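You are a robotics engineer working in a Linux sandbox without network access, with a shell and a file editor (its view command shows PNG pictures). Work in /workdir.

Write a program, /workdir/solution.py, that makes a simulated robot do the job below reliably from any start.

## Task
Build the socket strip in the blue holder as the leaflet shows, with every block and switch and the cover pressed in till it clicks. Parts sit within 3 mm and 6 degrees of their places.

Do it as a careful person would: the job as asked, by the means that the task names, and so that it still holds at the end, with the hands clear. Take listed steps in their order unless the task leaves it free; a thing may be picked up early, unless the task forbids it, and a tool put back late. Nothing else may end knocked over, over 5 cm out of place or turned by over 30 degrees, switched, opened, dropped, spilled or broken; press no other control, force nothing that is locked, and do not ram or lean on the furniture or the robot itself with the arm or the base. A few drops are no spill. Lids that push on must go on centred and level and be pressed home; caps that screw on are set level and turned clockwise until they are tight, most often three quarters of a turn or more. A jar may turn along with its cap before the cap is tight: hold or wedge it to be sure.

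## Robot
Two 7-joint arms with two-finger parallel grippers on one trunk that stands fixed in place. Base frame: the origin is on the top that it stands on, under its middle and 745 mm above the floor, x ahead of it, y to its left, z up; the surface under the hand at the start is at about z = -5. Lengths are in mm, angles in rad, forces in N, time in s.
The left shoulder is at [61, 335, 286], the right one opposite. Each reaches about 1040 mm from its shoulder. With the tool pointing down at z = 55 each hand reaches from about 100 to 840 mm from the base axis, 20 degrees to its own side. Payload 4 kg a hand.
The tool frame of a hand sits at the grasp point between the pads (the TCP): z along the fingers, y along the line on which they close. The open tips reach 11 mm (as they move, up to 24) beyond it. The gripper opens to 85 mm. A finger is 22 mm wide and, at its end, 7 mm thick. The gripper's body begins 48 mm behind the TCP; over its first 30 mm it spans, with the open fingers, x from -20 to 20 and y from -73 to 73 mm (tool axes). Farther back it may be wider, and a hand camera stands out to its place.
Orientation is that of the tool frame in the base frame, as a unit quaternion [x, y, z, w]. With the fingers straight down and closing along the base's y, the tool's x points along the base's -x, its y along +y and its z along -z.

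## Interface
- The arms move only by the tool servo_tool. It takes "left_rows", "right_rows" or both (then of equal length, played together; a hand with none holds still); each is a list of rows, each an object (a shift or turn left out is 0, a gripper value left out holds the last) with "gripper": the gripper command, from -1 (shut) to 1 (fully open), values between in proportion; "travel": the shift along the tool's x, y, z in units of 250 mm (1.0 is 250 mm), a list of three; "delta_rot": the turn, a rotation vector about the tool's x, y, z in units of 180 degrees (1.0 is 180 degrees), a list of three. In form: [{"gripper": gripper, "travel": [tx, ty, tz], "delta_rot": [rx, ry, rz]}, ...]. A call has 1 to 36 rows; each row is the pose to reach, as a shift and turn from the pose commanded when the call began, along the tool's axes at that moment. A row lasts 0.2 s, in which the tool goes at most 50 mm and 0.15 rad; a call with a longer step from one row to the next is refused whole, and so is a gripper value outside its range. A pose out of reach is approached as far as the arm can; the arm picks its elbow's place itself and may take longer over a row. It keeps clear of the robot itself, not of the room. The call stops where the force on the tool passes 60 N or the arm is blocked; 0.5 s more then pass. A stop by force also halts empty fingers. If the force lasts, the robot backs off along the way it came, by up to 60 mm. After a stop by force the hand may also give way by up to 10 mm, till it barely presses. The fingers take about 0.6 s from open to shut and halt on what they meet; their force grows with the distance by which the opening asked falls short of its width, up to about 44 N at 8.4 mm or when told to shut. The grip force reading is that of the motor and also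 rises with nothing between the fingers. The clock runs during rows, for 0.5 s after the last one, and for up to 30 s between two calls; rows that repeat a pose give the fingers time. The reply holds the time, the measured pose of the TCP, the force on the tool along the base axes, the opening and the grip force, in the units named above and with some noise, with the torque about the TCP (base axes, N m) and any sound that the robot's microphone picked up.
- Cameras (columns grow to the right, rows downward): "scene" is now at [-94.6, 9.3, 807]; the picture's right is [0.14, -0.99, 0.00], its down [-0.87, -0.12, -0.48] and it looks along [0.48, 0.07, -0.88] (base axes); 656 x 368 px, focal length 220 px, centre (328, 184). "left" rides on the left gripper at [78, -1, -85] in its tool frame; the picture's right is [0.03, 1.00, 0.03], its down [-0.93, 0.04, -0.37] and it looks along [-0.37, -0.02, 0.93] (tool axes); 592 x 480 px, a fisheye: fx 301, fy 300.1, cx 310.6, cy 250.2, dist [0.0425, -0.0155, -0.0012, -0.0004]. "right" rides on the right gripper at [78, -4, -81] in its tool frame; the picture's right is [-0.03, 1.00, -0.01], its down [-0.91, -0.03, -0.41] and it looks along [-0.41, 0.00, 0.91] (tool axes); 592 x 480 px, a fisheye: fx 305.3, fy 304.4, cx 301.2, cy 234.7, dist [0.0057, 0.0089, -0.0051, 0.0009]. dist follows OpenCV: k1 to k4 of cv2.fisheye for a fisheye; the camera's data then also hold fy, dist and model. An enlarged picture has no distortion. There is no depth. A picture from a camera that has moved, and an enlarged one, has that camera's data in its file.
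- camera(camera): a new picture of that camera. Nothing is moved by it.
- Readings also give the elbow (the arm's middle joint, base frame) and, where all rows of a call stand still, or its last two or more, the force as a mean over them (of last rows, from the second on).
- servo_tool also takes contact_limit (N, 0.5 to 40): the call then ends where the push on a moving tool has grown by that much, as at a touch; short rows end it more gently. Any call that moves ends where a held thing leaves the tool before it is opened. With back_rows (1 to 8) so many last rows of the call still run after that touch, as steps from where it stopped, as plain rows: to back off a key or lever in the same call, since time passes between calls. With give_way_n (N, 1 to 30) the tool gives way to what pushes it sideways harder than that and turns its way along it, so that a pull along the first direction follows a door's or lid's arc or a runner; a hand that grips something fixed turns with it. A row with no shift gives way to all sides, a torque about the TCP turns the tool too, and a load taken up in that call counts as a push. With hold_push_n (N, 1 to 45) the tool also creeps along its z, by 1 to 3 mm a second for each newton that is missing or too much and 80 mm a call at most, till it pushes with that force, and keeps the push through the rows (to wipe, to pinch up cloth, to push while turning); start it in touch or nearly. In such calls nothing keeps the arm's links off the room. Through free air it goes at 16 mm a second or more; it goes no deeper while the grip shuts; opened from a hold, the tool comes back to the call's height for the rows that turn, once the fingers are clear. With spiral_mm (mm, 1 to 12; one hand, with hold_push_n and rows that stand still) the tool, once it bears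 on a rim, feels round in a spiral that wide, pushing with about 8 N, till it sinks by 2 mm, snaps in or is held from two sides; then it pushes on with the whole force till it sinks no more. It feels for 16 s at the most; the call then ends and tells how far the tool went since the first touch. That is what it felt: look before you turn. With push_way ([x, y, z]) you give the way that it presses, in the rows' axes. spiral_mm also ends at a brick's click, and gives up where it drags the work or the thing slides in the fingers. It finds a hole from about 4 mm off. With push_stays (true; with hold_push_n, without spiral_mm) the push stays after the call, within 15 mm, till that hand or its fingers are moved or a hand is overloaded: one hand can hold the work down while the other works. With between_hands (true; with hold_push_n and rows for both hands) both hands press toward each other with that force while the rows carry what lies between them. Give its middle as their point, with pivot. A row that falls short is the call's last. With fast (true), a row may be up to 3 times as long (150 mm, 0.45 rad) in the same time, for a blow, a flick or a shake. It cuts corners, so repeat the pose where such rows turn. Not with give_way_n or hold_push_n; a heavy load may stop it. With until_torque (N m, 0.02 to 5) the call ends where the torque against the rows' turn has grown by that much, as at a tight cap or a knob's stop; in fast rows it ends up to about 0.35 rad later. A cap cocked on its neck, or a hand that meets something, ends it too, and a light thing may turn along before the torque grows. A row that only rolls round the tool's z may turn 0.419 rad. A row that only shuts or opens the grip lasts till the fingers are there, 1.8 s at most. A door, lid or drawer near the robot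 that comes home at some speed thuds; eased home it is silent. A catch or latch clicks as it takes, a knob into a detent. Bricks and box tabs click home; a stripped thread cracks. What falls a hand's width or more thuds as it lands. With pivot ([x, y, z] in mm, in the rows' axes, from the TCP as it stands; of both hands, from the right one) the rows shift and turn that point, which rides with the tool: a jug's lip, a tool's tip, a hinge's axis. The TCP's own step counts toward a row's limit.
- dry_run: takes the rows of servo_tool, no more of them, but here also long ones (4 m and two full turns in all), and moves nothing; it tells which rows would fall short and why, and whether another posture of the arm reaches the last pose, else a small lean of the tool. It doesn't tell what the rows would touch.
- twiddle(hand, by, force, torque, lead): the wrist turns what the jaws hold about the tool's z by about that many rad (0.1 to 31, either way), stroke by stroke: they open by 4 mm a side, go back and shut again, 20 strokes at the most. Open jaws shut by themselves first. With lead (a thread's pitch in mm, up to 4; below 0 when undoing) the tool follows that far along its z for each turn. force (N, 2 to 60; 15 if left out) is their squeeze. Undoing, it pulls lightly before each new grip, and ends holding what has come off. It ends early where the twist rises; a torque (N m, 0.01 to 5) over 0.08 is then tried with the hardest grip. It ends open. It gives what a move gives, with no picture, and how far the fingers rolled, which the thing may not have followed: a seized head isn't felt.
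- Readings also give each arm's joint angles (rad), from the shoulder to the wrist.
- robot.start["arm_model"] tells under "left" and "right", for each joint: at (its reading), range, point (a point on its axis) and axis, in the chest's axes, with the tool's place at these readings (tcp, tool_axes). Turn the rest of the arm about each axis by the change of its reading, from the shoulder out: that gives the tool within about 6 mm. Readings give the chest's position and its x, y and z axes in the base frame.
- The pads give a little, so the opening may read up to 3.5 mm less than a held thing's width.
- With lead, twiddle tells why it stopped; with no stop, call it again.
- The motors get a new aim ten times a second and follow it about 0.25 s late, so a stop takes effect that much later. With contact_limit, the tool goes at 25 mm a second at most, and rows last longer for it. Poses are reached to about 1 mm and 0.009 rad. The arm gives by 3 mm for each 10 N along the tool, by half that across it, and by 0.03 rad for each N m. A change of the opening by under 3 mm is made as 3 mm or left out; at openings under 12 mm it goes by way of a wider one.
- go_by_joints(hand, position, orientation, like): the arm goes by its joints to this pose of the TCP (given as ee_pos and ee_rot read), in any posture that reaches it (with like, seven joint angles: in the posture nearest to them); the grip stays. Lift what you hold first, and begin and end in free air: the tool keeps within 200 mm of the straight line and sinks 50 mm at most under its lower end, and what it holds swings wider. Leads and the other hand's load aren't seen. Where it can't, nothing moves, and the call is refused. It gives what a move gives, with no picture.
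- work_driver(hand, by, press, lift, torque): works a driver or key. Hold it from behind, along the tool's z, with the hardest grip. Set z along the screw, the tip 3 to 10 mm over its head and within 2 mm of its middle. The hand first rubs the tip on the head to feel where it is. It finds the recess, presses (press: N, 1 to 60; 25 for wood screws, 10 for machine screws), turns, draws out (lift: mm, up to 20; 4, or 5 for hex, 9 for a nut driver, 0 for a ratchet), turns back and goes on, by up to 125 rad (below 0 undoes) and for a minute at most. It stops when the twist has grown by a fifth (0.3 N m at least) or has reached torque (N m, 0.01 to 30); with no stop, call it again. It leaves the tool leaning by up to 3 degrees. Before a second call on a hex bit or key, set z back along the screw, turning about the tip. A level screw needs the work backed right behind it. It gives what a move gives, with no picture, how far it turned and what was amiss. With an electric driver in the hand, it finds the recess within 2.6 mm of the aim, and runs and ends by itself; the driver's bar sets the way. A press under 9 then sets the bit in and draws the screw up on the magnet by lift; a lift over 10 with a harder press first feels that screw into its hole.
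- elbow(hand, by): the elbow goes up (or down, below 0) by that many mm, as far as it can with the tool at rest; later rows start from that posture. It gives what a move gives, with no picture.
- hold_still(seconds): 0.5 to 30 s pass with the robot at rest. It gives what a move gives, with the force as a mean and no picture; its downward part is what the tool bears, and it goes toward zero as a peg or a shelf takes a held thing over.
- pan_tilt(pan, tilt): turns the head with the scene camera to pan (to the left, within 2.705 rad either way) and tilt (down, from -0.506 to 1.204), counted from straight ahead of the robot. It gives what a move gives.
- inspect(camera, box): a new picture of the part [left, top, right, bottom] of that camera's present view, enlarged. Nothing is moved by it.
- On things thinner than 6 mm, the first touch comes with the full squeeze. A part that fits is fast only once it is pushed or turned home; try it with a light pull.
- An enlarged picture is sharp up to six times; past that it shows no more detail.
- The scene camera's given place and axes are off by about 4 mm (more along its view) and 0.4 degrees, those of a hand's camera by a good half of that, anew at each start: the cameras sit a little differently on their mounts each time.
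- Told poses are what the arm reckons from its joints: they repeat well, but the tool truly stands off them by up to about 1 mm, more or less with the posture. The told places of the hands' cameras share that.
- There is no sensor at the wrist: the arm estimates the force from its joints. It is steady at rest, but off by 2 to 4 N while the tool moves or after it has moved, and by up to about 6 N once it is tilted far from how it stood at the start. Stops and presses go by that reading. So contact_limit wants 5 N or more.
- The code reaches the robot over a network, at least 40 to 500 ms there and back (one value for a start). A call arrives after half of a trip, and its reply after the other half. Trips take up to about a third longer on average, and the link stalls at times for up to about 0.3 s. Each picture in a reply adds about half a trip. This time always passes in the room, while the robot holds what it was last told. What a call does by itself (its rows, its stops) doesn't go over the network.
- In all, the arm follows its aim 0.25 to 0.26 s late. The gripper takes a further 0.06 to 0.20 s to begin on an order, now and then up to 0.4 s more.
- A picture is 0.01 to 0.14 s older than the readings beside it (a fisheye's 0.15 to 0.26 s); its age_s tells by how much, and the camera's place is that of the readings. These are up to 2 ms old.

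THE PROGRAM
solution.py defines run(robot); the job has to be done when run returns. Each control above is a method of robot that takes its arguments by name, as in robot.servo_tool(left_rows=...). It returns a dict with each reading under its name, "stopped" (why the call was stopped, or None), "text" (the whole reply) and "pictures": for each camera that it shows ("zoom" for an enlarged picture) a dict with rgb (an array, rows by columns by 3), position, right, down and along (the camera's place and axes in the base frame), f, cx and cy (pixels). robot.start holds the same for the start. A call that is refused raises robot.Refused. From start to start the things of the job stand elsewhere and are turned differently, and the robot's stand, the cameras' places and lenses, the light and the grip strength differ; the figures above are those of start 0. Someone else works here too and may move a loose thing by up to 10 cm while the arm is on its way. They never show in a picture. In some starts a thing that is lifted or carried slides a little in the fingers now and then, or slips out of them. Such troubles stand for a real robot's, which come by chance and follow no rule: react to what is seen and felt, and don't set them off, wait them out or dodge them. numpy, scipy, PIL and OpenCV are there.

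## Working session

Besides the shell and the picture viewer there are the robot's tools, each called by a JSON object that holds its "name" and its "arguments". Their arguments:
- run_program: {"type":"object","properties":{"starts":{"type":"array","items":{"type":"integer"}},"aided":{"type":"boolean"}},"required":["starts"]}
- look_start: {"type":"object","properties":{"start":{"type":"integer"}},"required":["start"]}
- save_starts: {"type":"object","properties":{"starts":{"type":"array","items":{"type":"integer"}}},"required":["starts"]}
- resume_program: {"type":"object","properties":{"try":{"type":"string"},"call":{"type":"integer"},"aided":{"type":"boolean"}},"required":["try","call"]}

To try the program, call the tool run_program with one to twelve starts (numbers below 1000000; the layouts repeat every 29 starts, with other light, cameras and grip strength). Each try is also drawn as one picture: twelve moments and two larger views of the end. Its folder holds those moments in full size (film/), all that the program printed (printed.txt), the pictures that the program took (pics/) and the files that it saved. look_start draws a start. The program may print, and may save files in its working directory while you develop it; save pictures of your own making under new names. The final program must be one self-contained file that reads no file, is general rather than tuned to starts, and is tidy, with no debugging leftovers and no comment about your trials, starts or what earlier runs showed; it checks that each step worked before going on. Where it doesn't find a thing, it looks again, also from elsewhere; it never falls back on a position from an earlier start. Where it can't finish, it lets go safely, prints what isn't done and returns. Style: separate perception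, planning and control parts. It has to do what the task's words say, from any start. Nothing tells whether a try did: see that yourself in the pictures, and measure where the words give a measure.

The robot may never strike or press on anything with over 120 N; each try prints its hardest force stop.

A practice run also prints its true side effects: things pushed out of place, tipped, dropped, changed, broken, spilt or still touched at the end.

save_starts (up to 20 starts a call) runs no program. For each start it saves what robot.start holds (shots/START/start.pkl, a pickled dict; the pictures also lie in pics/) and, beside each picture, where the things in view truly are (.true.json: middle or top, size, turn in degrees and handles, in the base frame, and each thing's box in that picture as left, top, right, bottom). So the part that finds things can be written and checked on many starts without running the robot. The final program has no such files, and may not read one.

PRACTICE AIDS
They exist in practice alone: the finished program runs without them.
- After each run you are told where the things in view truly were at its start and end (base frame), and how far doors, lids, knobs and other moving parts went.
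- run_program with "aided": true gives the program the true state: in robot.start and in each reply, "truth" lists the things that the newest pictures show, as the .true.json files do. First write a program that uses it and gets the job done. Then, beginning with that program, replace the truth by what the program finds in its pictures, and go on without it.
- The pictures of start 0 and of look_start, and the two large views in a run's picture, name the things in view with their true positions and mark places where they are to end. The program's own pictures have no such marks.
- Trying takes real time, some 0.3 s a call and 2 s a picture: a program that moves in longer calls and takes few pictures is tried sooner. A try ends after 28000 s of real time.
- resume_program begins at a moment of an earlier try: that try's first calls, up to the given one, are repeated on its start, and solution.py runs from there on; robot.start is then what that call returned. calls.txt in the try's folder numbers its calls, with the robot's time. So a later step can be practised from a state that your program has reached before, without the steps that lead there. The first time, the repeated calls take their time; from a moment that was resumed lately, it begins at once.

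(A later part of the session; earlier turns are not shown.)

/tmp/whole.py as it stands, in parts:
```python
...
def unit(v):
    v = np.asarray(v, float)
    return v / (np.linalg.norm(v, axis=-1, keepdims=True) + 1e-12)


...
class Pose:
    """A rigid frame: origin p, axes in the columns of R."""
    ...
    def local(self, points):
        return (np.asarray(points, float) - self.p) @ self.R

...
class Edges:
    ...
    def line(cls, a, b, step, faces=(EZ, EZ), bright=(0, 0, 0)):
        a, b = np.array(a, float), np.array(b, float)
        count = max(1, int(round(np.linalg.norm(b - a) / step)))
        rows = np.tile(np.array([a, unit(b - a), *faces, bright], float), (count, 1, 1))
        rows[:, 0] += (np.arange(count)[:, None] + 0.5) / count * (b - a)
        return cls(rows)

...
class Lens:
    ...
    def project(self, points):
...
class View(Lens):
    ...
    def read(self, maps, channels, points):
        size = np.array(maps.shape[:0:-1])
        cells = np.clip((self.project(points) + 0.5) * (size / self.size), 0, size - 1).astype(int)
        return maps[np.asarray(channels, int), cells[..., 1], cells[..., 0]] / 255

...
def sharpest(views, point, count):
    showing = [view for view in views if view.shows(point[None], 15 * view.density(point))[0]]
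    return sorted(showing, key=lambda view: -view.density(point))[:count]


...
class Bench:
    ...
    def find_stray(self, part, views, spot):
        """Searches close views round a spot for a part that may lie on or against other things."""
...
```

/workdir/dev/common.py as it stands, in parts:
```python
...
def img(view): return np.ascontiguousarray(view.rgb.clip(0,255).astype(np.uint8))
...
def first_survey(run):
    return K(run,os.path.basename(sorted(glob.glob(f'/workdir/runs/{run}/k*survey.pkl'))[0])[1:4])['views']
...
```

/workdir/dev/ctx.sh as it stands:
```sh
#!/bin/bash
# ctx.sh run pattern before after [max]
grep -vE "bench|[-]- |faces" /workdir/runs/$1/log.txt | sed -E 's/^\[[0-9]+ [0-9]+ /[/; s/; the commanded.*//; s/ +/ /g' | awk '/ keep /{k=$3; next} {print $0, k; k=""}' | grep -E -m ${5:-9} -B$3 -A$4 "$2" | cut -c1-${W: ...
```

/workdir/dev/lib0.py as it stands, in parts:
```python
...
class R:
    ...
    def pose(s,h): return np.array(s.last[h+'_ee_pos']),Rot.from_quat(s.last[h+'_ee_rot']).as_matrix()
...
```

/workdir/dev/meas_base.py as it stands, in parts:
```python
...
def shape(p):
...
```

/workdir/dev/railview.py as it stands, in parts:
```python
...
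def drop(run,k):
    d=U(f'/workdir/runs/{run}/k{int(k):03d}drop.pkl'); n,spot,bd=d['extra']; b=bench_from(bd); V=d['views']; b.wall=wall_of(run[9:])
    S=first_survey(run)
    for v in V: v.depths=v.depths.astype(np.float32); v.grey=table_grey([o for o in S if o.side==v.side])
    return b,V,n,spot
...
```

```bash
cd /workdir && cat dev/exp_drop.py; cat dev/exp_spike.py; cat dev/railslips.py | head -30; cat src/10_geometry.py; cat src/35_search.py | sed -n '/^def stray_sightings/,$p'
```

```text
def run(robot):
    robot = Spy(robot); B = Builder(robot); b = B.bench
    rng = np.random.default_rng(int(abs(sum(robot.start['left_ee_pos']) * 10)))
    for arm in B.arms.values():
        with suppress(Setback):
            arm.move(arm.aim.raised(max(0.0, Clutter.TALL + 70 - arm.aim.p[2])))
    B.persist(B.survey, lambda: b.base.pose); B.persist(B.touch_base, lambda: b.touched); B.persist(B.read_leaflet, lambda: b.order)
    mode = rng.random()
    if mode < .3: built, dropped = [], b.order[:2]
    else:
        k = rng.permutation(13); built = b.order[:2] + [b.order[2 + i] for i in sorted(k[:rng.integers(2, 7)])]; dropped = [b.order[2 + i] for i in k[7:]]
    for part in built:
        B.planner.shunned.clear(); B.persist(partial(B.advance, part), lambda: part.seated)
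    for part in dropped + [b.cover]:
        try:
            B.planner.shunned.clear()
            take = B.planner.route(part)[0]; g = take.grasp; arm = B.go(g.side, take.q); arm.grip(max(g.opening, 45))
            B.confirm(part, arm.look(part.pose(part.shape.spots()), 40))
            B.pick(arm, part, take, part.pose @ g.hold); origin, part.pose = part.pose, None; B.rise(arm)
            seat = (b.base.pose @ part.seat).p
            for _ in range(30):
                u = rng.random()
                p = origin.p + (seat - origin.p) * rng.uniform(.1, 1) if part not in b.blocks else seat if u < .2 else b.base.pose([rng.uniform(-170, 170), rng.uniform(-45, 45), 0]) if u < .75 else b.rack.pose.p + [rng.uniform(-40, 100), rng.uniform(-140, 140), 0]
                o = B.planner.postures(g.side, arm.aim.moved((p - origin.p) * [1, 1, 0]))
                load = g.hold.local(part.shape.body.surface(12))
                if o and B.planner.space(g.side).clearance(o[0][1], g.opening, load) > 5: break
            B.go(g.side, o[0][1], load); arm.grip(g.width + 4); robot.hold_still(seconds=1.5)
            spot = np.array([*p[:2], b.table_z + 20]); views = []
            for rest in yaws(90):
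                with suppress(Setback):
                    views += B.look_from(spot, sights_round(rest((1, 1, 0)), (0, 25, -25), (60, 72), (280, 340)), 100)
            keep('drop', views, (str(part), spot, b))
        except Setback as e:
            log('SETBACK', e); B.raise_hands()
    B.withdraw()
def run(robot):
    robot = Spy(robot)
    arm = Arm(robot, 'left')
    print(arm.tool.p, arm.q, robot.start['left_elbow'])
    spot = arm.aim(FINGERTIPS)
    for force in PRESS_STAGES[:6]:
        aim = arm.aim.moved((spot - arm.tool(FINGERTIPS)) * (0.8, 0.8, 0))
        try:
            arm.play([aim] * 5, hold_push_n=force, push_way=(-aim.R[2]).tolist())
        except Setback as e:
            print(str(e)[:140]); print(arm.tool.p, arm.q); break
        print(force, arm.tool.p, arm.force, arm.q, arm.clicked)
        if arm.clicked: break
import glob,re,collections
n=collections.Counter(); ev=collections.Counter()
for f in sorted(glob.glob('/workdir/runs/0[2-9]*_start*/log.txt')):
    cur=None; held=False
    for l in open(f):
        m=re.search(r'\] -- (.*)',l)
        if m: cur=m.group(1).split()[-1]; held=False; kind=cur if cur in('rail','cover') else 'block'
        m=re.search(r'\] grip ([\d.]+) ([\d.]+)',l)
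        if m and cur and abs(float(m.group(1))-float(m.group(2)))<1.5: held=True; n[kind]+=1; t0=float(l[1:].split()[0])
        if held and 'EVENT' in l and 'left the tool' in l:
            held=False; w='joints' if 'go_by' in l else re.search(r'row \d+',l).group(0); dt=float(l[1:].split()[0])-t0; ev[kind,w]+=1
            if kind!='block': print(f.split('/')[-2],cur,w,dt)
print(n); print(sorted(ev.items()))
# ======================================================================
# Geometry
# ======================================================================

EX, EY, EZ = np.eye(3)
QUARTER = np.pi / 2


def unit(v):
    v = np.asarray(v, float)
    return v / (np.linalg.norm(v, axis=-1, keepdims=True) + 1e-12)


def turn(rotvec):
    return cv2.Rodrigues(np.asarray(rotvec, float))[0]


def rotvec_of(matrix):
    return Rotation.from_matrix(matrix).as_rotvec()


def heading(v):
    return np.arctan2(v[1], v[0])


def wrapped(angle):
    return (angle + np.pi) % (2 * np.pi) - np.pi


def swing(a, b):
    """The least turn that brings the direction a to b."""
    axis = np.cross(a, b)
    return turn(unit(axis) * np.arctan2(np.linalg.norm(axis), np.dot(a, b)))


def grid(xs, ys, zs):
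    return np.stack(np.meshgrid(xs, ys, zs, indexing="ij"), -1).astype(float)


def sides_of(half):
    """Outward direction and both ends for each side of a level rectangle round the origin."""
    for out, along in ((EX, EY), (-EX, EY), (EY, EX), (-EY, EX)):
        middle, arm = out * abs(out[:2] @ half), along * abs(along[:2] @ half)
        yield out, middle - arm, middle + arm


class Pose:
    """A rigid frame: origin p, axes in the columns of R."""

    def __init__(self, p=(0, 0, 0), R=np.eye(3)):
        self.p, self.R = np.array(p, float), np.array(R, float)

    def __matmul__(self, other):
        return Pose(self.p + self.R @ other.p, self.R @ other.R)

    def __call__(self, points):
        return np.asarray(points, float) @ self.R.T + self.p

    def local(self, points):
        return (np.asarray(points, float) - self.p) @ self.R

    def inverse(self):
        return Pose(-self.R.T @ self.p, self.R.T)

    def moved(self, shift):
        return Pose(self.p + shift, self.R)

    def raised(self, height):
        return self.moved(EZ * height)

    def turned(self, rotvec, about=None):
        about = self.p if about is None else about
        R = turn(rotvec)
        return Pose(about + R @ (self.p - about), R @ self.R)

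    def nudged(self, x):
        """Shifted by x[:3] and turned by x[3:6], both in its own axes."""
        return self @ Pose(x[:3], turn(x[3:6]))

    def towards(self, other, share):
        step = self.inverse() @ other
        return self @ Pose(step.p * share, turn(rotvec_of(step.R) * share))

    def gap(self, other):
        """Distance and angle to another pose."""
        return np.linalg.norm(other.p - self.p), np.linalg.norm(rotvec_of(self.R.T @ other.R))


class Box:
    """A solid box round the origin of a pose, padded all round by a radius."""

    def __init__(self, pose, half, radius=0.0):
        self.pose, self.half, self.radius = pose, np.array(half, float), radius

    @classmethod
    def between(cls, low, high):
        low, high = np.array(low, float), np.array(high, float)
        return cls(Pose((low + high) / 2), np.abs(high - low) / 2)

    @classmethod
    def capsule(cls, a, b, radius):
        way = np.subtract(b, a)
        return cls(Pose(a + way / 2, swing(EZ, unit(way))), EZ * np.linalg.norm(way) / 2, radius)

    def grown(self, margin):
        return Box(self.pose, np.maximum(self.half + margin, 0), self.radius)

    def scaled(self, scale):
        return Box(Pose(self.pose.p * scale, self.pose.R), self.half * scale)

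    def placed(self, frame):
        return Box(frame @ self.pose, self.half, self.radius)

    def corners(self):
        return self.pose(np.array(list(product((-1, 1), repeat=3))) * (self.half + self.radius))

    def surface(self, step):
        points = grid(*[np.linspace(-h, h, int(np.ceil(2 * h / step)) + 1) for h in self.half]).reshape(-1, 3)
        return self.pose(points[(np.abs(points) > self.half - 1e-6).any(1)])

    def distance(self, points):
        d = np.abs(self.pose.local(points)) - self.half
        return np.linalg.norm(np.maximum(d, 0), axis=-1) + np.minimum(d.max(-1), 0) - self.radius

    def entry(self, eye, ways):
        """After what multiple of each way a ray from the eye enters the box; infinite where it misses."""
        start, half = self.pose.local(eye), self.half + self.radius
        ways = ways @ self.pose.R + 1e-9
        a, b = (-half - start) / ways, (half - start) / ways
        enter, leave = np.minimum(a, b).max(-1), np.maximum(a, b).min(-1)
        return np.where((enter < leave) & (leave > 0), enter, np.inf)

    def hides(self, eye, points):
        return self.entry(eye, points - eye) < 1


class Edges:
    """Points along the edges of a model. Each has its edge's direction, the normals of the two faces
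    that meet there and, where that is known, the direction in which the brighter side lies."""

    def __init__(self, rows=np.zeros((0, 5, 3))):
        self.rows = rows
        self.points, self.tangents, self.face_a, self.face_b, self.bright = rows.transpose(1, 0, 2)

    @classmethod
    def line(cls, a, b, step, faces=(EZ, EZ), bright=(0, 0, 0)):
        a, b = np.array(a, float), np.array(b, float)
        count = max(1, int(round(np.linalg.norm(b - a) / step)))
        rows = np.tile(np.array([a, unit(b - a), *faces, bright], float), (count, 1, 1))
        rows[:, 0] += (np.arange(count)[:, None] + 0.5) / count * (b - a)
        return cls(rows)

    @classmethod
    def rectangle(cls, centre, half, step, bright=0):
        """A level rectangle; bright is 1 where the outside is the brighter side, -1 for the inside."""
        return cls.join(cls.line(a + centre, b + centre, step, bright=out * bright) for out, a, b in sides_of(half))

    @classmethod
    def rim(cls, z, half, step, slopes):
        """A level rectangle between two rings of faces whose normals rise at these angles."""
        return cls.join(cls.line(a + EZ * z, b + EZ * z, step, [out * np.cos(s) + EZ * np.sin(s) for s in slopes])
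                        for out, a, b in sides_of(half))

    @classmethod
    def circle(cls, centre, radius, bright=0, raised=False):
        outs = [turn(EZ * angle)[:, 0] for angle in np.linspace(0, 2 * np.pi, 16, endpoint=False)]
        return cls(np.array([[centre + out * radius, np.cross(EZ, out), EZ, out if raised else EZ, out * bright]
                             for out in outs]))

    @classmethod
    def join(cls, many):
        return cls(np.concatenate([edges.rows for edges in many]))

    def __getitem__(self, which):
        return Edges(self.rows[which])

    def __len__(self):
        return len(self.rows)

    def placed(self, pose, scale=1.0):
        rows = self.rows @ pose.R.T
        rows[:, 0] = (rows[:, 0] + pose.p) * scale
        return Edges(rows)

    def facing(self, eye):
        """Which points face an eye; what is only drawn on a face must not be seen edge-on."""
        sight = unit(eye - self.points)
        front = np.maximum((sight * self.face_a).sum(1), (sight * self.face_b).sum(1))
        return front > 0.2 * (self.face_a == self.face_b).all(1)


def stray_sightings(views, shape, last, places):
    """The poses, best first, in which a fallen thing seems to lie with its middle at one of some places.

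    What it lies on may tint it, so a very close outline makes up for colours that are off."""
    if not shape.long:
        places = places[sum(paint_cover(views, paint, places) for paint in set(shape.dabs[:, 6])) > 0.35]
    fits = []
    for pose in [last] + [pose for rests in tumbles(shape, last) for pose in rough_poses(views, shape, rests, places, 3)[:4]]:
        pose = fit_free(views, shape, pose, CLOSE_REACHES)
        score = likeness(views, shape, pose) + 3 * max(0.0, outline_match(views, shape, pose) - 0.77) * (not shape.long)
        if score > GOOD_LIKENESS and is_credible(views, shape, pose):
            fits.append((score + 0.3 * mark_evidence(views, shape, pose, shape.marks), pose))
    log('strays', len(places), sorted([round(float(s[0]), 2) for s in fits])[::-1][:8])  #dbg
    return [pose for _, pose in sorted(fits, key=lambda fit: -fit[0])]


def mark_evidence(views, shape, pose, marks):
    """Above 0 if those of the marks that should be seen in this pose are there, below 0 if they are missing."""
    seen = [(view, shape.edges_in(view, pose, marks)) for view in views]
    hits = np.concatenate([[]] + [match_edges(view, edges, pose, 0.5)[2] for view, edges in seen if len(edges)])
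    return (hits - 0.3).sum() / (len(hits) + 10)


def sort_out_faces(views, shape, pose, trust):
    """The pose of a block after trying every way of laying it in the place where it was seen."""
    level, fits = pose.R[:, np.abs(pose.R[2]).argmin()], []
    foot = pose.p - EZ * (np.abs(pose.R[2]) @ shape.half)
    for tip, span in ((EX * 0, 180), (EX * np.pi, 180), (EY * QUARTER, 360), (EX * QUARTER, 360)):
        face = Pose(foot).turned(tip).turned(EZ * heading(level))
        for rest in yaws(90, span, face.raised(np.abs(face.R[2]) @ shape.half)):
            fit = fit_level(views, shape, rest, CLOSE_REACHES)[0]
            fit = min(fit, fit @ Pose(R=turn(EZ * np.pi)), key=lambda twin: twin.gap(pose)[1])
            score = likeness(views, shape, fit)
            merit = score + 0.5 * mark_evidence(views, shape, fit, shape.marks) + trust * (fit.gap(pose)[1] < 0.5)
            fits.append((merit, score, fit))
    log('faces', sorted([(round(float(m), 2), round(float(s), 2), round(np.degrees(f.gap(pose)[1]))) for m, s, f in fits])[::-1][:3])  #dbg
    return max(fits, key=lambda fit: fit[0])[2]


def fit_hold(views, shape, hold):
    """The tool's pose in the frame of a held part, which may have slid between the pads, or None."""
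    across, tool, fits = np.abs(hold.R[:, 1]), views[0].tool, []
    keep('hold', views, (shape, hold))  #dbg
    heavy = bool(shape.long and shape.half[1] > 10)
    angles = np.array([0, 0.2, -0.2] + [0.55, -0.55] * heavy) * BLOCK_TOP / shape.half.max()
    guesses = [(0.3, 0, 0, 0.1)] + [(2, shift, angle, 0.02 * (shift == angle))
                                    for shift, angle in product((0, 4, -4, 8, -8), angles)]
    for slack, shift, angle, bonus in guesses:
        spread = [*np.maximum(slack * (1 - across), 0.2), *(0.001 + across * slack / np.linalg.norm(shape.half))]
        start = tool @ Pose(EX * shift).turned(EY * angle, FINGERTIPS) @ hold.inverse()
        pose = fit_pose(views, shape, start, spread, CLOSE_REACHES[-2 if slack < 1 else 2:])[0]
        fits.append((outline_match(views, shape, pose, 0.3) + bonus, pose.inverse() @ tool))
    log('hold', [(round(float(s), 2), (h.inverse().p - hold.inverse().p).round(1).tolist(), round(float(np.degrees(rotvec_of(h.R.T @ hold.R)[1])), 1)) for s, h in [fits[0], max(fits[1:], key=lambda f: f[0])]])  #dbg
    score, hold = max(fits, key=lambda fit: fit[0])
    return hold if score > LEAST_LIKENESS else None
```

```bash
cd /workdir && for r in 022_start2 042_start43 049_start100 049_start111 051_start115 054_start127; do echo == $r; W=150 dev/ctx.sh $r "left the tool" 2 6 1; done; tail -n 3 runs/051_start11[56]/printed.txt runs/054_start126/printed.txt | cut -c1-200
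```

```text
== 022_start2
[c59] confirm rail 3 0.94 [ 0.37 1.32 -0. ] 0.1 False at [334.61 376.51 3.88] k003confirm
[c66] grip 2.06 2.0 
[c67] EVENT servo_tool stopped in row 4 (left hand): the held thing left the tool 
[c69] SETBACK the left arm fell short: stopped in row 4 (left hand): the held thing left the tool 
[c98] rail 0.56 [-0.2 0.28 -0. ] k004survey
[c98] rail 0.56 [-0.32 -0.16 -0. ] 
[c98] route rail 76.58 2 [('l', 20, 2, 5, 334, 375), ('l', 20, 2, 5, 242, 382)] 
[c108] confirm rail 4 0.93 [-0.45 -0.74 0. ] 0.21 False at [334.04 374.2 3.87] k005confirm
[c112] grip 2.06 2.0 
== 042_start43
[c64] confirm rail 3 0.93 [ 0.02 1.12 -0. ] 0.1 False at [300.69 226.21 7.03] k004confirm
[c69] grip 1.93 2.0 
[c70] EVENT servo_tool stopped in row 4 (left hand): the held thing left the tool 
[c73] SETBACK the left arm fell short: stopped in row 4 (left hand): the held thing left the tool 
[c118] strays 13440 [0.89, 0.89, 0.89, 0.81, 0.79, 0.77, 0.76, 0.76] k006drop
[c118] stray rail 4 [300.65 225.18 7.68] [-0. 0. 1.] True 
[c118] route rail 59.4 2 [('r', 0, 2, 5, 301, 225), ('r', 0, 2, 5, 209, 227)] 
[c130] confirm rail 4 0.94 [-0.11 0.41 -0.52] 1.19 False at [300.54 225.6 7.16] k007confirm
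[c137] grip 1.93 2.0 
== 049_start100
[c51] push 12 [246.7 254. 34.4] [4.1, 0.0, 9.9] False [-0.28 0.84] 
[c52] push 16 [246.6 253.8 33.2] [0.1, -0.3, 15.5] False [-0.21 1.07] 
[c53] EVENT servo_tool stopped in row 3 (left hand): the held thing left the tool 
[c58] leaflet (0, 1, 2, 3) 1.0 0.5 k003leaflet
[c58] route rail 59.75 2 [('r', 0, 2, 5, 350, 242), ('r', 0, 2, 5, 224, 254)] 
[c70] confirm rail 4 0.91 [ 0.51 -0.2 0. ] 0.11 False at [350.57 241.52 4.95] k004confirm
[c77] grip 2.01 2.0 
[c78] EVENT servo_tool stopped in row 4 (right hand): the held thing left the tool 
[c81] SETBACK the right arm fell short: stopped in row 4 (right hand): the held thing left the tool 
== 049_start111
[c114] confirm rail 3 0.93 [-0.52 0.7 0. ] 0.14 False at [337.92 232.66 7.97] k007confirm
[c118] grip 2.05 1.9 
[c119] EVENT servo_tool stopped in row 4 (left hand): the held thing left the tool 
[c122] SETBACK the left arm fell short: stopped in row 4 (left hand): the held thing left the tool 
[c167] strays 13700 [0.84, 0.84, 0.78, 0.76, 0.7, 0.68, 0.66, 0.62] k009drop
[c167] stray rail 4 [339.17 232.47 8.86] [ 0. -0.09 1. ] True 
[c167] route rail 69.9 2 [('l', 21, 2, 5, 339, 232), ('l', 20, 2, 5, 257, 223)] 
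[c175] confirm rail 3 0.93 [-0.52 -1.46 0.79] 1.6 False at [338.65 231.01 9.64] k010confirm
[c182] grip 2.05 1.9 
== 051_start115
[c65] confirm rail 4 0.95 [ 0.41 -0.85 0. ] 0.2 False at [260.39 435.06 5.94] k004confirm
[c72] grip 1.9 2.0 
[c73] EVENT servo_tool stopped in row 5 (left hand): the held thing left the tool 
[c75] SETBACK the left arm fell short: stopped in row 5 (left hand): the held thing left the tool 
[c120] strays 14014 [0.63, 0.56, 0.54, 0.53, 0.52, 0.52, 0.51, 0.51] k006drop
[c120] stray rail 4 [267.79 436.66 1.74] [ 0. -0.93 0.36] False 
[c120] stray rail 4 [299.14 439.95 5.24] [ 0. 0.99 -0.1 ] True 
[c120] SETBACK no way to bring the rail to its seat 
[c165] strays 14015 [0.6, 0.57, 0.55, 0.54, 0.5, 0.5, 0.5] k008drop
== 054_start127
[c117] confirm rail 3 0.91 [-0.32 0.21 0. ] 0.13 False at [374.11 175.37 6.65] k007confirm
[c124] grip 2.02 1.9 
[c125] EVENT servo_tool stopped in row 4 (left hand): the held thing left the tool 
[c128] SETBACK the left arm fell short: stopped in row 4 (left hand): the held thing left the tool 
[c157] route rail 54.71 2 [('l', 0, 2, 6, 374, 175), ('l', 0, 2, 6, 292, 179)] k008survey
[c165] confirm rail 3 0.92 [-0.11 -0.06 0. ] 0.02 False at [374. 175.31 6.65] k009confirm
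[c172] grip 2.02 1.9 
[c180] hold [(0.88, [-0.0, 0.0, -0.0], 0.0), (0.8, [-0.0, 0.0, -0.1], 0.0)] k010hold
[c186] base 3 0.45 [ 0.11 1.26 -0. ] -93.56 at [269.79 181.67 11.4 ] k011base
==> runs/051_start115/printed.txt <==
Stopped: no way to bring the rail to its seat.
Not done: rail, mains, fuse, breaker, lamp, outlet, outlet, outlet, outlet, charger, red switch, yellow switch, green switch, blue switch, cover.

==> runs/051_start116/printed.txt <==
The socket strip is built.

==> runs/054_start126/printed.txt <==
The socket strip is built.
```

```bash
cd /workdir && cat dev/straytest2.py dev/railview.py; sed -n 1,200p dev/common.py | grep -n "def "; grep -l "drop" runs/*/log.txt | xargs -n1 dirname | xargs -n1 basename | tr '\n' ' '; grep -E "stray|SETB" runs/051_start115/log.txt | cut -c1-140 | head -40; sed -n '/^def tumbles/,/^def stray_sightings/p' src/35_search.py; sed -n '/^def fit_level/,/^def likeness/p' src/30_vision.py | head -60
```

```text
exec(open('/workdir/dev/common.py').read())
def bench_from(d):
    b=Bench(); b.rescale(d['scale']); b.table_z=d['table_z']; b.touched=True
    for t,(p,s,*f) in zip([b.leaflet]+b.kit,d['things']): t.pose,t.seat=p,s; t.examined,t.entered,t.seated=f
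    return b
def log(*a): pass
def one(f):
    run=f.split('/')[-2]; d=U(f); n,spot,bd=d['extra']; b=bench_from(bd); V=d['views']; b.level(.9*('027' in f)); b.wall=wall_of(run[9:])
    S=first_survey(run)
    for v in V: v.depths=v.depths.astype(np.float32); v.grey=table_grey([o for o in S if o.side==v.side])
    part=[p for p in b.parts if str(p)==n and not p.pose][0]; part.last_pose=Pose(spot,b.base.pose.R)
    if len(V)<2: return
    b.find_stray(part,V,spot); pose=part.pose
    T=[t for t in d['truth'] if (part.colour or part.kind)+' ' in t['name']+' ']
    if not pose:
        if T and min(np.linalg.norm((t['centre']-spot)[:2]) for t in T)<100: print(f[14:-8],n,'MISSED',flush=True)
        return
    sh=part.shape; pm=paint_match(V,sh,pose)
    print(f[14:-8],n,'err',T and round(min(np.linalg.norm(t['centre']-pose.p) for t in T)),'like %.2f out %.2f fine %.2f marks %.2f'%(likeness(V,sh,pose),outline_match(V,sh,pose),outline_match(V,sh,pose,.3),mark_evidence(V,sh,pose,sh.marks)),'paint',[round(float(pm[1][pm[0]==p].mean()),2) for p in set(pm[0])],pose.p.round(),pose.R[2],'low %.0f'%(sh.body.placed(pose).corners()[:,2].min()-b.table_z),flush=True)
fs=[f for a in sys.argv[1:] for f in sorted(glob.glob(f'/workdir/runs/{a}drop.pkl'))]
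pmap(one,fs)
exec(open('/workdir/dev/common.py').read())
def bench_from(d):
    b=Bench(); b.rescale(d['scale']); b.table_z=d['table_z']; b.touched=True
    for t,(p,s,*f) in zip([b.leaflet]+b.kit,d['things']): t.pose,t.seat=p,s; t.examined,t.entered,t.seated=f
    return b
def drop(run,k):
    d=U(f'/workdir/runs/{run}/k{int(k):03d}drop.pkl'); n,spot,bd=d['extra']; b=bench_from(bd); V=d['views']; b.wall=wall_of(run[9:])
    S=first_survey(run)
    for v in V: v.depths=v.depths.astype(np.float32); v.grey=table_grey([o for o in S if o.side==v.side])
    return b,V,n,spot
if __name__=='__main__':
    b,V,n,spot=drop(*sys.argv[1:3]); sh=b.rails[0].shape
    W=[v.behind(box.grown(-2) for box in b.solids()) for v in V]
    slots=[b.rack.pose@Pose(np.array([0,y,RACK_RAIL_Z])*b.scale) for y in (RACK_SLOT_Y,-RACK_SLOT_Y)]
    for slot in slots:
        f=fit_free(W,sh,slot,CLOSE_REACHES); g=fit_level(W,sh,slot,CLOSE_REACHES[2:])[0]
        for p in (slot,f,g): print(p.p,p.R[2],'out %.2f like %.2f'%(outline_match(W,sh,p),likeness(W,sh,p)),paint_match(W,sh,p)[1])
    mont([draw(img(v),v,np.vstack([s(sh.spots()[[0,3]]+EZ*sh.half[2]) for s in slots]),r=2) for v in W],2,sc=.9)
7:def L(f): 
9:def draw(img,view,pts,col=(0,255,0),r=1):
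13:def img(view): return np.ascontiguousarray(view.rgb.clip(0,255).astype(np.uint8))
14:def mont(ims,n,out='/tmp/m.png',sc=1,names=None):
23:def tri(obs):
28:def drawbox(im,v,box,col=(0,255,0)):
34:def truth_of(d):
39:def unflat(o):
51:def U(f): return unflat(pickle.load(open(f,'rb')))
52:def S(s):
60:def pmap(f,xs):
64:def S1(s):
69:def topmap(b,views):
79:def report(b,tr):
85:def log(*a): print(*[round(float(x),2) if isinstance(x,(float,np.floating)) else x for x in a],flush=True)
86:def keep(*a): pass
87:def K(run,n):
91:def shape_of(name,scale):
93:def overlay(v,shape,pose,col=(0,255,0),im=None): return draw(img(v) if im is None else im,v,pose(shape.edges_in(v,pose).points),col,1.2)
94:def wall_of(s):
98:def first_survey(run):
100:def bench_of(run):
027_start3 027_start4 027_start5 027_start6 027_start7 027_start8 029_start60 029_start66 039_start14 042_start2946 042_start43 049_start100 049_start104 049_start105 049_start111 051_start112 051_start115 051_start118 052_start151 052_start180 054_start127 054_start180 056_start139 056_start148 056_start149 [187 298 c75] SETBACK the left arm fell short: stopped in row 5 (left hand): the held thing left the tool; the commanded pose is now the mea
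[294 392 c120] strays 14014 [0.63, 0.56, 0.54, 0.53, 0.52, 0.52, 0.51, 0.51]
[294 392 c120] stray rail 4 [267.79 436.66   1.74] [ 0.   -0.93  0.36] False
[294 392 c120] stray rail 4 [299.14 439.95   5.24] [ 0.    0.99 -0.1 ] True
[294 404 c120] SETBACK no way to bring the rail to its seat
[417 492 c165] strays 14015 [0.6, 0.57, 0.55, 0.54, 0.5, 0.5, 0.5]
[417 492 c165] stray rail 4 [252.9  436.29  -0.64] [0.02 0.95 0.31] False
[417 492 c165] stray rail 4 [252.25 442.13   2.06] [0.   0.97 0.23] False
[417 492 c165] stray rail 4 [259.07 498.45   0.2 ] [-0.01 -0.66  0.75] False
[417 492 c165] stray rail 4 [269.75 436.95  -3.2 ] [ 0.   -0.81  0.59] False
[417 492 c165] stray rail 4 [300.55 426.24   5.18] [ 0.    0.99 -0.13] True
[417 504 c165] SETBACK no way to bring the rail to its seat
[538 593 c210] strays 14015 [0.61, 0.53, 0.53, 0.53, 0.52, 0.52, 0.52, 0.52]
[538 593 c210] stray rail 4 [262.79 436.24   0.84] [ 0.02 -0.35  0.94] False
[538 593 c210] stray rail 4 [259.98 442.6    6.2 ] [-0.    0.08  1.  ] True
[662 692 c287] SETBACK the left arm fell short: stopped in row 4 (left hand): the held thing left the tool; the commanded pose is now the me
[771 783 c332] strays 14236 [0.65, 0.62, 0.61, 0.59, 0.59, 0.58, 0.57, 0.55]
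[771 783 c332] stray rail 4 [247.5  502.6   -1.71] [0.03 0.72 0.7 ] False
[771 783 c332] stray rail 4 [250.2  477.88  -1.17] [-0.    0.7   0.72] False
[771 783 c332] stray rail 4 [256.49 421.31  -1.28] [0.   0.64 0.77] False
[771 783 c332] stray rail 4 [252.67 435.18   7.34] [ 0.    0.93 -0.37] True
[771 797 c332] SETBACK no way to bring the rail to its seat
[886 875 c377] strays 14234 [0.67, 0.63, 0.61, 0.61, 0.6, 0.6, 0.57, 0.56]
[886 875 c377] stray rail 4 [251.77 473.95  -4.53] [0.02 0.47 0.88] False
[886 875 c377] stray rail 4 [290.56 434.44   5.91] [0.   0.43 0.9 ] True
[982 979 c433] SETBACK the rail does not go in
[1086 1056 c479] strays 12717 [0.87, 0.85, 0.85, 0.85, 0.85, 0.85, 0.85, 0.84]
[1086 1056 c479] stray rail 4 [297.14 463.78   2.15] [-0.   -0.98  0.22] False
[1086 1056 c479] stray rail 4 [299.03 443.26   3.38] [-0.   -1.    0.07] True
[1086 1067 c479] SETBACK no way to bring the rail to its seat
[1209 1151 c524] strays 12717 [0.82, 0.82, 0.81, 0.81, 0.79, 0.79, 0.78, 0.78]
[1209 1151 c524] stray rail 4 [298.51 446.92   0.85] [-0.05 -1.   -0.  ] False
[1209 1151 c524] stray rail 4 [298.51 446.92   0.88] [-0.05 -1.   -0.  ] False
[1209 1151 c524] stray rail 4 [297.14 439.37   5.42] [-0.    0.99  0.14] True
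[1209 1163 c524] SETBACK no way to bring the rail to its seat
[1330 1245 c569] strays 12716 [0.86, 0.84, 0.84, 0.84, 0.83, 0.81, 0.81, 0.81]
[1330 1245 c569] stray rail 4 [297.26 439.39   6.14] [0.   1.   0.01] True
[1330 1260 c569] SETBACK no way to bring the rail to its seat
[1463 1351 c614] strays 12717 [0.88, 0.88, 0.88, 0.88, 0.84, 0.84, 0.84, 0.84]
[1463 1351 c614] stray rail 4 [297.58 439.89   5.55] [-0.    1.    0.05] True
def tumbles(shape, last):
    """Ways in which a fallen thing may lie, in groups that differ in their yaw; a long one keeps near its last heading."""
    if shape.long:
        return [yaws(2, 24, Pose(R=turn(EZ * heading(last.R[:, 0])) @ turn(EY * pitch) @ turn(EX * roll)))
                for pitch, roll in product((0, 0.04, -0.04), np.radians(range(-90, 90, 15)))]
    ups = unit(np.tan(Box(Pose(), (2, 2, 2)).surface(1) * np.pi / 8) + 1e-6 * EX)
    return [yaws(15, rest=Pose(R=swing(up, EZ))) for up in ups[ups @ (1, 0.01, 0) > 0]]


def is_credible(views, shape, pose):
    """Whether each paint of a shape shows; what shows no colour needs a close outline, as holes look like it too."""
    paints, shares = paint_match(views, shape, pose)
    if {list(PAINTS)[int(paint)] for paint in paints} <= {"black", "grey"} and outline_match(views, shape, pose) < 0.76:
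        return False
    return all(np.mean([0.5, *shares[paints == paint]]) > 0.2 for paint in set(paints))


def stray_sightings(views, shape, last, places):
```

```bash
cd /workdir && python dev/show.py 051_start115 6 8 c4 s.7; cat src/30_vision.py | sed -n '/^def match_edges/,$p'; sed -n '/^def rough_poses/,/^def /p' src/35_search.py
```

```text
def match_edges(view, edges, pose, reach):
    """For each model point the sharp edge that crosses its normal within reach (mm):
    its pixel, the normal and a weight from 0 (none found) to 1."""
    pixels, normals = view.trace(edges, pose)
    span = max(2.0, reach * view.density(pose(edges.points.mean(0))))
    steps = np.arange(-int(span) - 5, int(span) + 6)
    line = pixels[:, None] + steps[None, :, None] * normals[:, None]
    sideways = (normals[:, ::-1] * [1, -1])[:, None]
    profile = sum(view.sample(line + k * sideways) for k in (-2, -1, 0, 1, 2)) / 5
    profile = np.log(profile + 40)
    slope = profile[:, 2:] - profile[:, :-2]
    sharp = slope[:, 3:-3] - (slope[:, :-6] + slope[:, 6:]) / 2
    slope = slope[:, 3:-3]
    strength = np.maximum((sharp * unit(slope)).sum(-1), 0)
    strength = np.minimum(strength, np.linalg.norm(slope, axis=-1))
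    strength[edges.bright.any(1)[:, None] & (slope.sum(-1) < 0)] = 0
    before, here, after = strength[:, :-2], strength[:, 1:-1], strength[:, 2:]
    steps = steps[5:-5]
    clear = here ** 2 / (here ** 2 + 0.06 ** 2) * ((here >= before) & (here > after))
    rows = np.arange(len(pixels))
    best = (clear * here ** 0.25 * np.exp(-0.7 * (steps / span) ** 2)).argmax(1)
    a, b, c = before[rows, best], here[rows, best], after[rows, best]
    offset = steps[best] + np.clip((a - c) / (2 * (a - 2 * b + c) - 1e-9), -0.5, 0.5)
    return pixels + offset[:, None] * normals, normals, clear[rows, best]


def fit_edges(views, model, place, spread, reaches, guess=0.0):
    """Robust fit of a model to the edges in several views.

    model(i, x) gives the visible edges for view i with their pose, place(i, x, points) puts model
    points into the world. The parameters x have zero mean and this spread. Returns x and the share
    of the model's points that lie on an edge."""
    spread = np.maximum(np.array(spread, float), 1e-6)
    x, share = np.zeros(len(spread)) + guess, 0.0
    for reach in reaches:
        matches = []
        for i, view in enumerate(views):
            edges, pose = model(i, x)
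            if len(edges):
                moved = Edges(edges.rows.copy())
                moved.points[:] = pose.local(place(i, x, edges.points))
                density = view.density(pose(edges.points.mean(0)))
                matches.append((i, edges.points, max(0.7, 0.25 * reach * density),
                                *match_edges(view, moved, pose, reach)))
        if not matches:
            return x, 0.0

        def misses(at):
            return np.concatenate([((views[i].project(place(i, at, points)) - found) * normals).sum(1) / slack
                                   for i, points, slack, found, normals, _ in matches])

        clear = np.concatenate([match[-1] for match in matches])
        miss = misses(x)
        slopes = np.stack([(misses(x + 0.01 * step) - miss) / 0.01 for step in np.diag(spread)], 1)
        change = np.zeros(len(x))
        for loosen in (4, 2, 1, 1, 1):
            weight = clear / (1 + ((miss + slopes @ change) / loosen) ** 2) ** 2
            weighted = slopes.T * weight
            change = -np.linalg.solve(weighted @ slopes + np.eye(len(x)), weighted @ miss + x / spread)
        x = x + change * spread
        share = float(np.mean(clear * (np.abs(misses(x)) < 1.5)))
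    return x, share


def fit_pose(views, shape, pose, spread, reaches):
    """Refines the pose of a shape; the spread is along and about the shape's own axes."""
    def model(i, x):
        return shape.edges_in(views[i], pose.nudged(x)), pose.nudged(x)

    x, share = fit_edges(views, model, lambda i, x, points: pose.nudged(x)(points), spread, reaches)
    return pose.nudged(x), share


def as_seen(frame, error, points):
    """Where points seem to be to a camera on a frame that truly stands off by an error."""
    return frame(frame.nudged(error).local(points))


def camera_error(view, opening):
    """How far a hand's camera truly stands from where it is told to be, from its view of the fingers."""
    edges = pad_edges(opening)
    edges = edges[view.within(view.project(view.tool(edges.points)), 20)]
    fits = [fit_edges([view], lambda i, x: (edges, view.tool),
                      lambda i, x, points: as_seen(view.camera, x, view.tool(points)),
                      [2.5] * 3 + [0.0045] * 3, (3.5, 2.5, 1.5, 0.8, 0.5), (*shift, 0, 0, 0))
            for shift in product((0, 3, -3), (0, 3, -3), (0, 6, -6))]
    return max(fits, key=lambda fit: fit[1])


def rough_poses(views, shape, rests, places, slack):
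    """For each patch of the places the best placement of a shape, the best first."""
    template, found = Template(shape, rests), []
    while len(places):
        close = np.abs(places - places[0] - 30 * EX).max(1) < 36
        patch, places = places[close], places[~close]
        scores = template.scores(sharpest(views, patch.mean(0), 4), patch, slack)
        rest, place = np.unravel_index(scores.argmax(), scores.shape)
        found.append((scores.max(), rests[rest].moved(patch[place])))
    return [pose for _, pose in sorted(found, key=lambda entry: -entry[0])]


def fit_level(views, shape, pose, reaches, rise=0.0):
```

View /tmp/m.png

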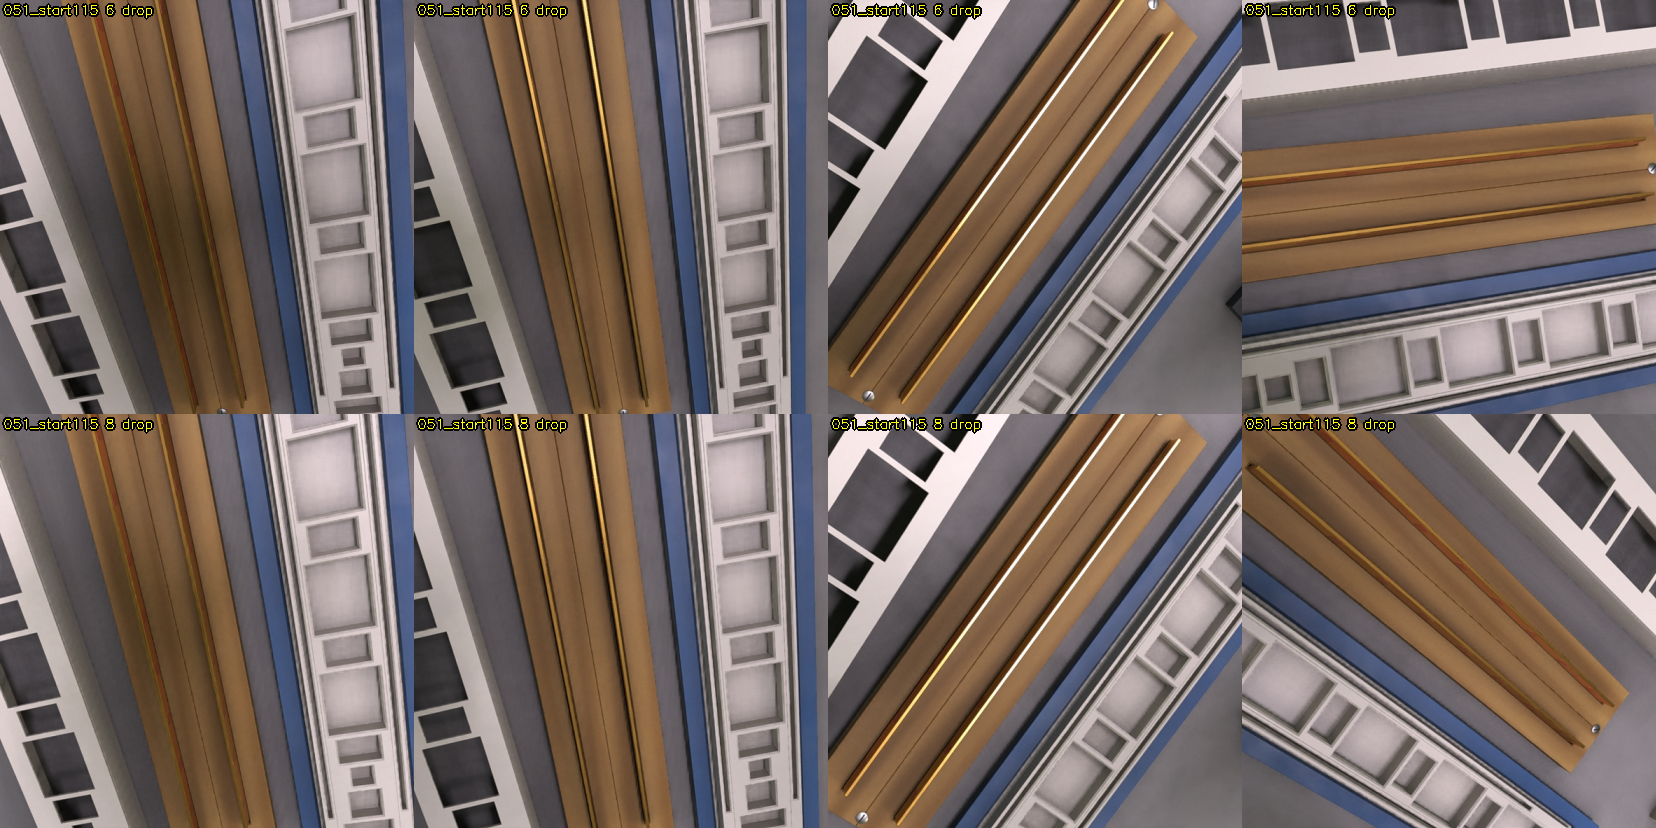

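```bash
cd /workdir && python dev/railslips.py | tail -22; sed -n '/^def fit_level/,/^def tumbles/p' src/35_search.py src/30_vision.py | head -90
```

```text
022_start2 rail row 4 2.0
022_start9 cover row 5 3.0
042_start43 rail row 4 1.0
049_start100 rail row 4 1.0
049_start111 rail row 4 1.0
051_start115 rail row 5 2.0
051_start115 rail row 4 1.0
051_start116 cover row 4 2.0
054_start126 cover row 5 2.0
054_start127 rail row 4 1.0
056_start139 rail joints 4.0
Counter({'block': 2376, 'rail': 211, 'cover': 94})
[(('block', 'joints'), 52), (('block', 'row 3'), 5), (('block', 'row 4'), 4), (('block', 'row 5'), 6), (('cover', 'row 4'), 1), (('cover', 'row 5'), 2), (('rail', 'joints'), 1), (('rail', 'row 4'), 6), (('rail', 'row 5'), 1)]
def fit_level(views, shape, pose, reaches, rise=0.0):
    """Refines the pose of a thing that rests on a level top."""
    shift, swivel = 2 * reaches[0], 2 * reaches[0] / np.linalg.norm(shape.half)

    def posed(x):
        return pose.turned(EZ * x[3]).moved(x[:3])

    x, share = fit_edges(views, lambda i, x: (shape.edges_in(views[i], posed(x)), posed(x)),
                         lambda i, x, points: posed(x)(points), (shift, shift, rise, swivel), reaches)
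    return posed(x), share


def fit_free(views, shape, pose, reaches):
    """Refines the pose of a thing that may lie at any angle."""
    radii = np.sqrt(shape.half @ shape.half - shape.half ** 2)
    return fit_pose(views, shape, pose, reaches[0] / np.array([1, 1, 1, *radii]), reaches)[0]


def outline_match(views, shape, pose, reach=0.6):
    """From 0 to 1, how many of the edges that a shape should show in a pose are there."""
    seen = [(view, shape.edges_in(view, pose)) for view in views]
    hits = [match_edges(view, edges, pose, reach)[2] for view, edges in seen if len(edges)]
    return np.concatenate([np.zeros(len(shape.edges) // 20), *hits]).mean()


def paint_match(views, shape, pose):
    """The paints of the dabs that a shape should show in a pose, and how much of each is there."""
    seen = [(view, shape.dabs_in(view, pose)) for view in views]
    return np.hstack([np.zeros((2, 0))] + [(dabs[:, 6], view.read(view.paints, dabs[:, 6], pose(dabs[:, :3])))
                                           for view, dabs in seen])


def likeness(views, shape, pose):
    """From 0 to 1, how well both the outline and the colours in the views agree with a pose."""
    return outline_match(views, shape, pose) * (0.2 + 0.8 * np.mean([0.5, *paint_match(views, shape, pose)[1]]))


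def best_fit(views, shape, poses, reaches):
    """The likeness and pose of the best among some rough poses, after each is refined."""
    fits = [(-1.0, None)]
    for pose in poses:
        chosen = sharpest(views, pose.p, 5)
        pose = fit_level(chosen, shape, pose, reaches)[0]
        fits.append((likeness(chosen, shape, pose), pose))
    return max(fits, key=lambda fit: fit[0])


def find_flat(views, shape, z, count=6):
    """Likeness and pose of a long, flat thing whose origin is at the height z."""
    return best_fit(views, shape, paint_peaks(views, shape, z, count), (8, 6, 4, 3, 2, 1.5))


def rough_base(views):
    """Likeness, pose and scale of the base in its blue holder."""
    return max(((*find_flat(views, base_shape().at_scale(scale), NOMINAL_TABLE_Z - TABLE_Z * scale, 2), scale)
                for scale in (0.9, 0.94, 0.98, 1.02, 1.06, 1.1)), key=lambda fit: fit[0])


def leaflet_sighting(views, base, wall, table_z):
    """Likeness and pose of the leaflet that stands between the base and the wall."""
    shape, rests = leaflet_shape(), yaws(3, 72, Pose(R=wall.R @ turn(EY * (LEAFLET_LEAN - QUARTER))))
    places = table_places(9, table_z).reshape(-1, 3)
    places = places[Box.between((120, -400, -99), (450, 400, 99)).placed(Pose(base.p, wall.R)).distance(places) < 0]
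    return best_fit(views, shape, rough_poses(views, shape, rests, places, 6)[:24], (12, 8, 5, 3, 2))


def block_rests(shape):
    """Every way in which a block can rest on the table at the origin, in steps of 15 degrees."""
    faces = [(Pose(), 180), (Pose().turned(EY * QUARTER), 360), (Pose().turned(EX * QUARTER), 360)]
    if shape.half[0] == shape.half[1]:
        faces.pop()
    return [rest for face, span in faces for rest in yaws(15, span, face.raised(np.abs(face.R[2]) @ shape.half))]


def bare_cover(views, places):
    """For each place on the table 1 where a view shows it bare, 0 where none does, a half where none shows it."""
    seen = np.array([view.shows(places) for view in views])
    bare = np.array([view.read(view.bare, 0, places) for view in views])
    return np.where(seen.any(0), (bare * seen).max(0), 0.5)


def standing_free(views, shape, pose):
    """The share of the table close round a block that is bare."""
    up = np.abs(pose.R[2]) > 0.7
    ring = shape.body.grown(np.where(up, -99, 7)).placed(pose).surface(5)
    ring = ring[shape.body.placed(pose).distance(ring) > 6]
    return bare_cover(views, ring - EZ * shape.half[up]).mean()


def island_map(views, places):
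```

```bash
cd /workdir && cat > /tmp/unwarp.py <<'E'
import sys; sys.argv=['x']
src=open('/workdir/dev/railview.py').read().split("if __name__")[0]; exec(src)
def unwarp(v,pose,side):
    xs=np.arange(-140,140,1/6); zs=np.arange(16,-16,-1/6)
    P=np.stack([*np.meshgrid(xs,zs)],-1); P=np.stack([P[...,0],np.full(P.shape[:2],side),P[...,1]],-1)
    px=v.project(pose(P*b.scale)).astype(np.float32)
    im=cv2.remap(img(v),px[...,0],px[...,1],cv2.INTER_LINEAR)
    for x in range(-130,131,10): cv2.line(im,((x+140)*6,0),((x+140)*6,10+10*(x%50==0)),(0,255,0),1)
    for z in (-10,0,10): 
        for x0 in range(0,1680,120): cv2.line(im,(x0,(16-z)*6),(x0+15,(16-z)*6),(0,255,0),1)
    return im
b,V,n,spot=drop('056_start139',6); part=b.rails[0]; part.last_pose=Pose(spot,b.base.pose.R)
b.find_stray(part,V,spot); pose=part.pose; print(b.scale,pose.p,pose.R)
ims=[unwarp(v,pose,np.sign(pose.R[2,1])) for v in V]
p=b.rails[1].pose
S=first_survey('056_start139')
for v in V+list(sharpest(S,p.p,5)):
    e=unit(p.local(v.camera.p)); print(e)
    if abs(e[1])>.25: ims.append(unwarp(v,p,np.sign(e[1])))
cv2.imwrite('/tmp/m.png',np.vstack(ims[:8])[...,::-1])
E
python /tmp/unwarp.py
```

```text
strays 12450 [0.73, 0.73, 0.73, 0.73, 0.73, 0.73, 0.73, 0.73]
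stray rail 4 [258.72 137.49  19.19] [-0.   -1.    0.04] True
1.0263408006801673 [258.72 137.49  19.19] [[ 0.    0.04  1.  ]
 [-1.    0.    0.  ]
 [-0.   -1.    0.04]]
[-0.27  0.41  0.87]
[-0.28  0.3   0.91]
[0.1  0.07 0.99]
[0.09 0.55 0.83]
[0.53 0.07 0.85]
[-0.03  0.34  0.94]
[-0.02  0.08  1.  ]
[-0.52  0.29  0.8 ]
[0.52 0.09 0.85]
```

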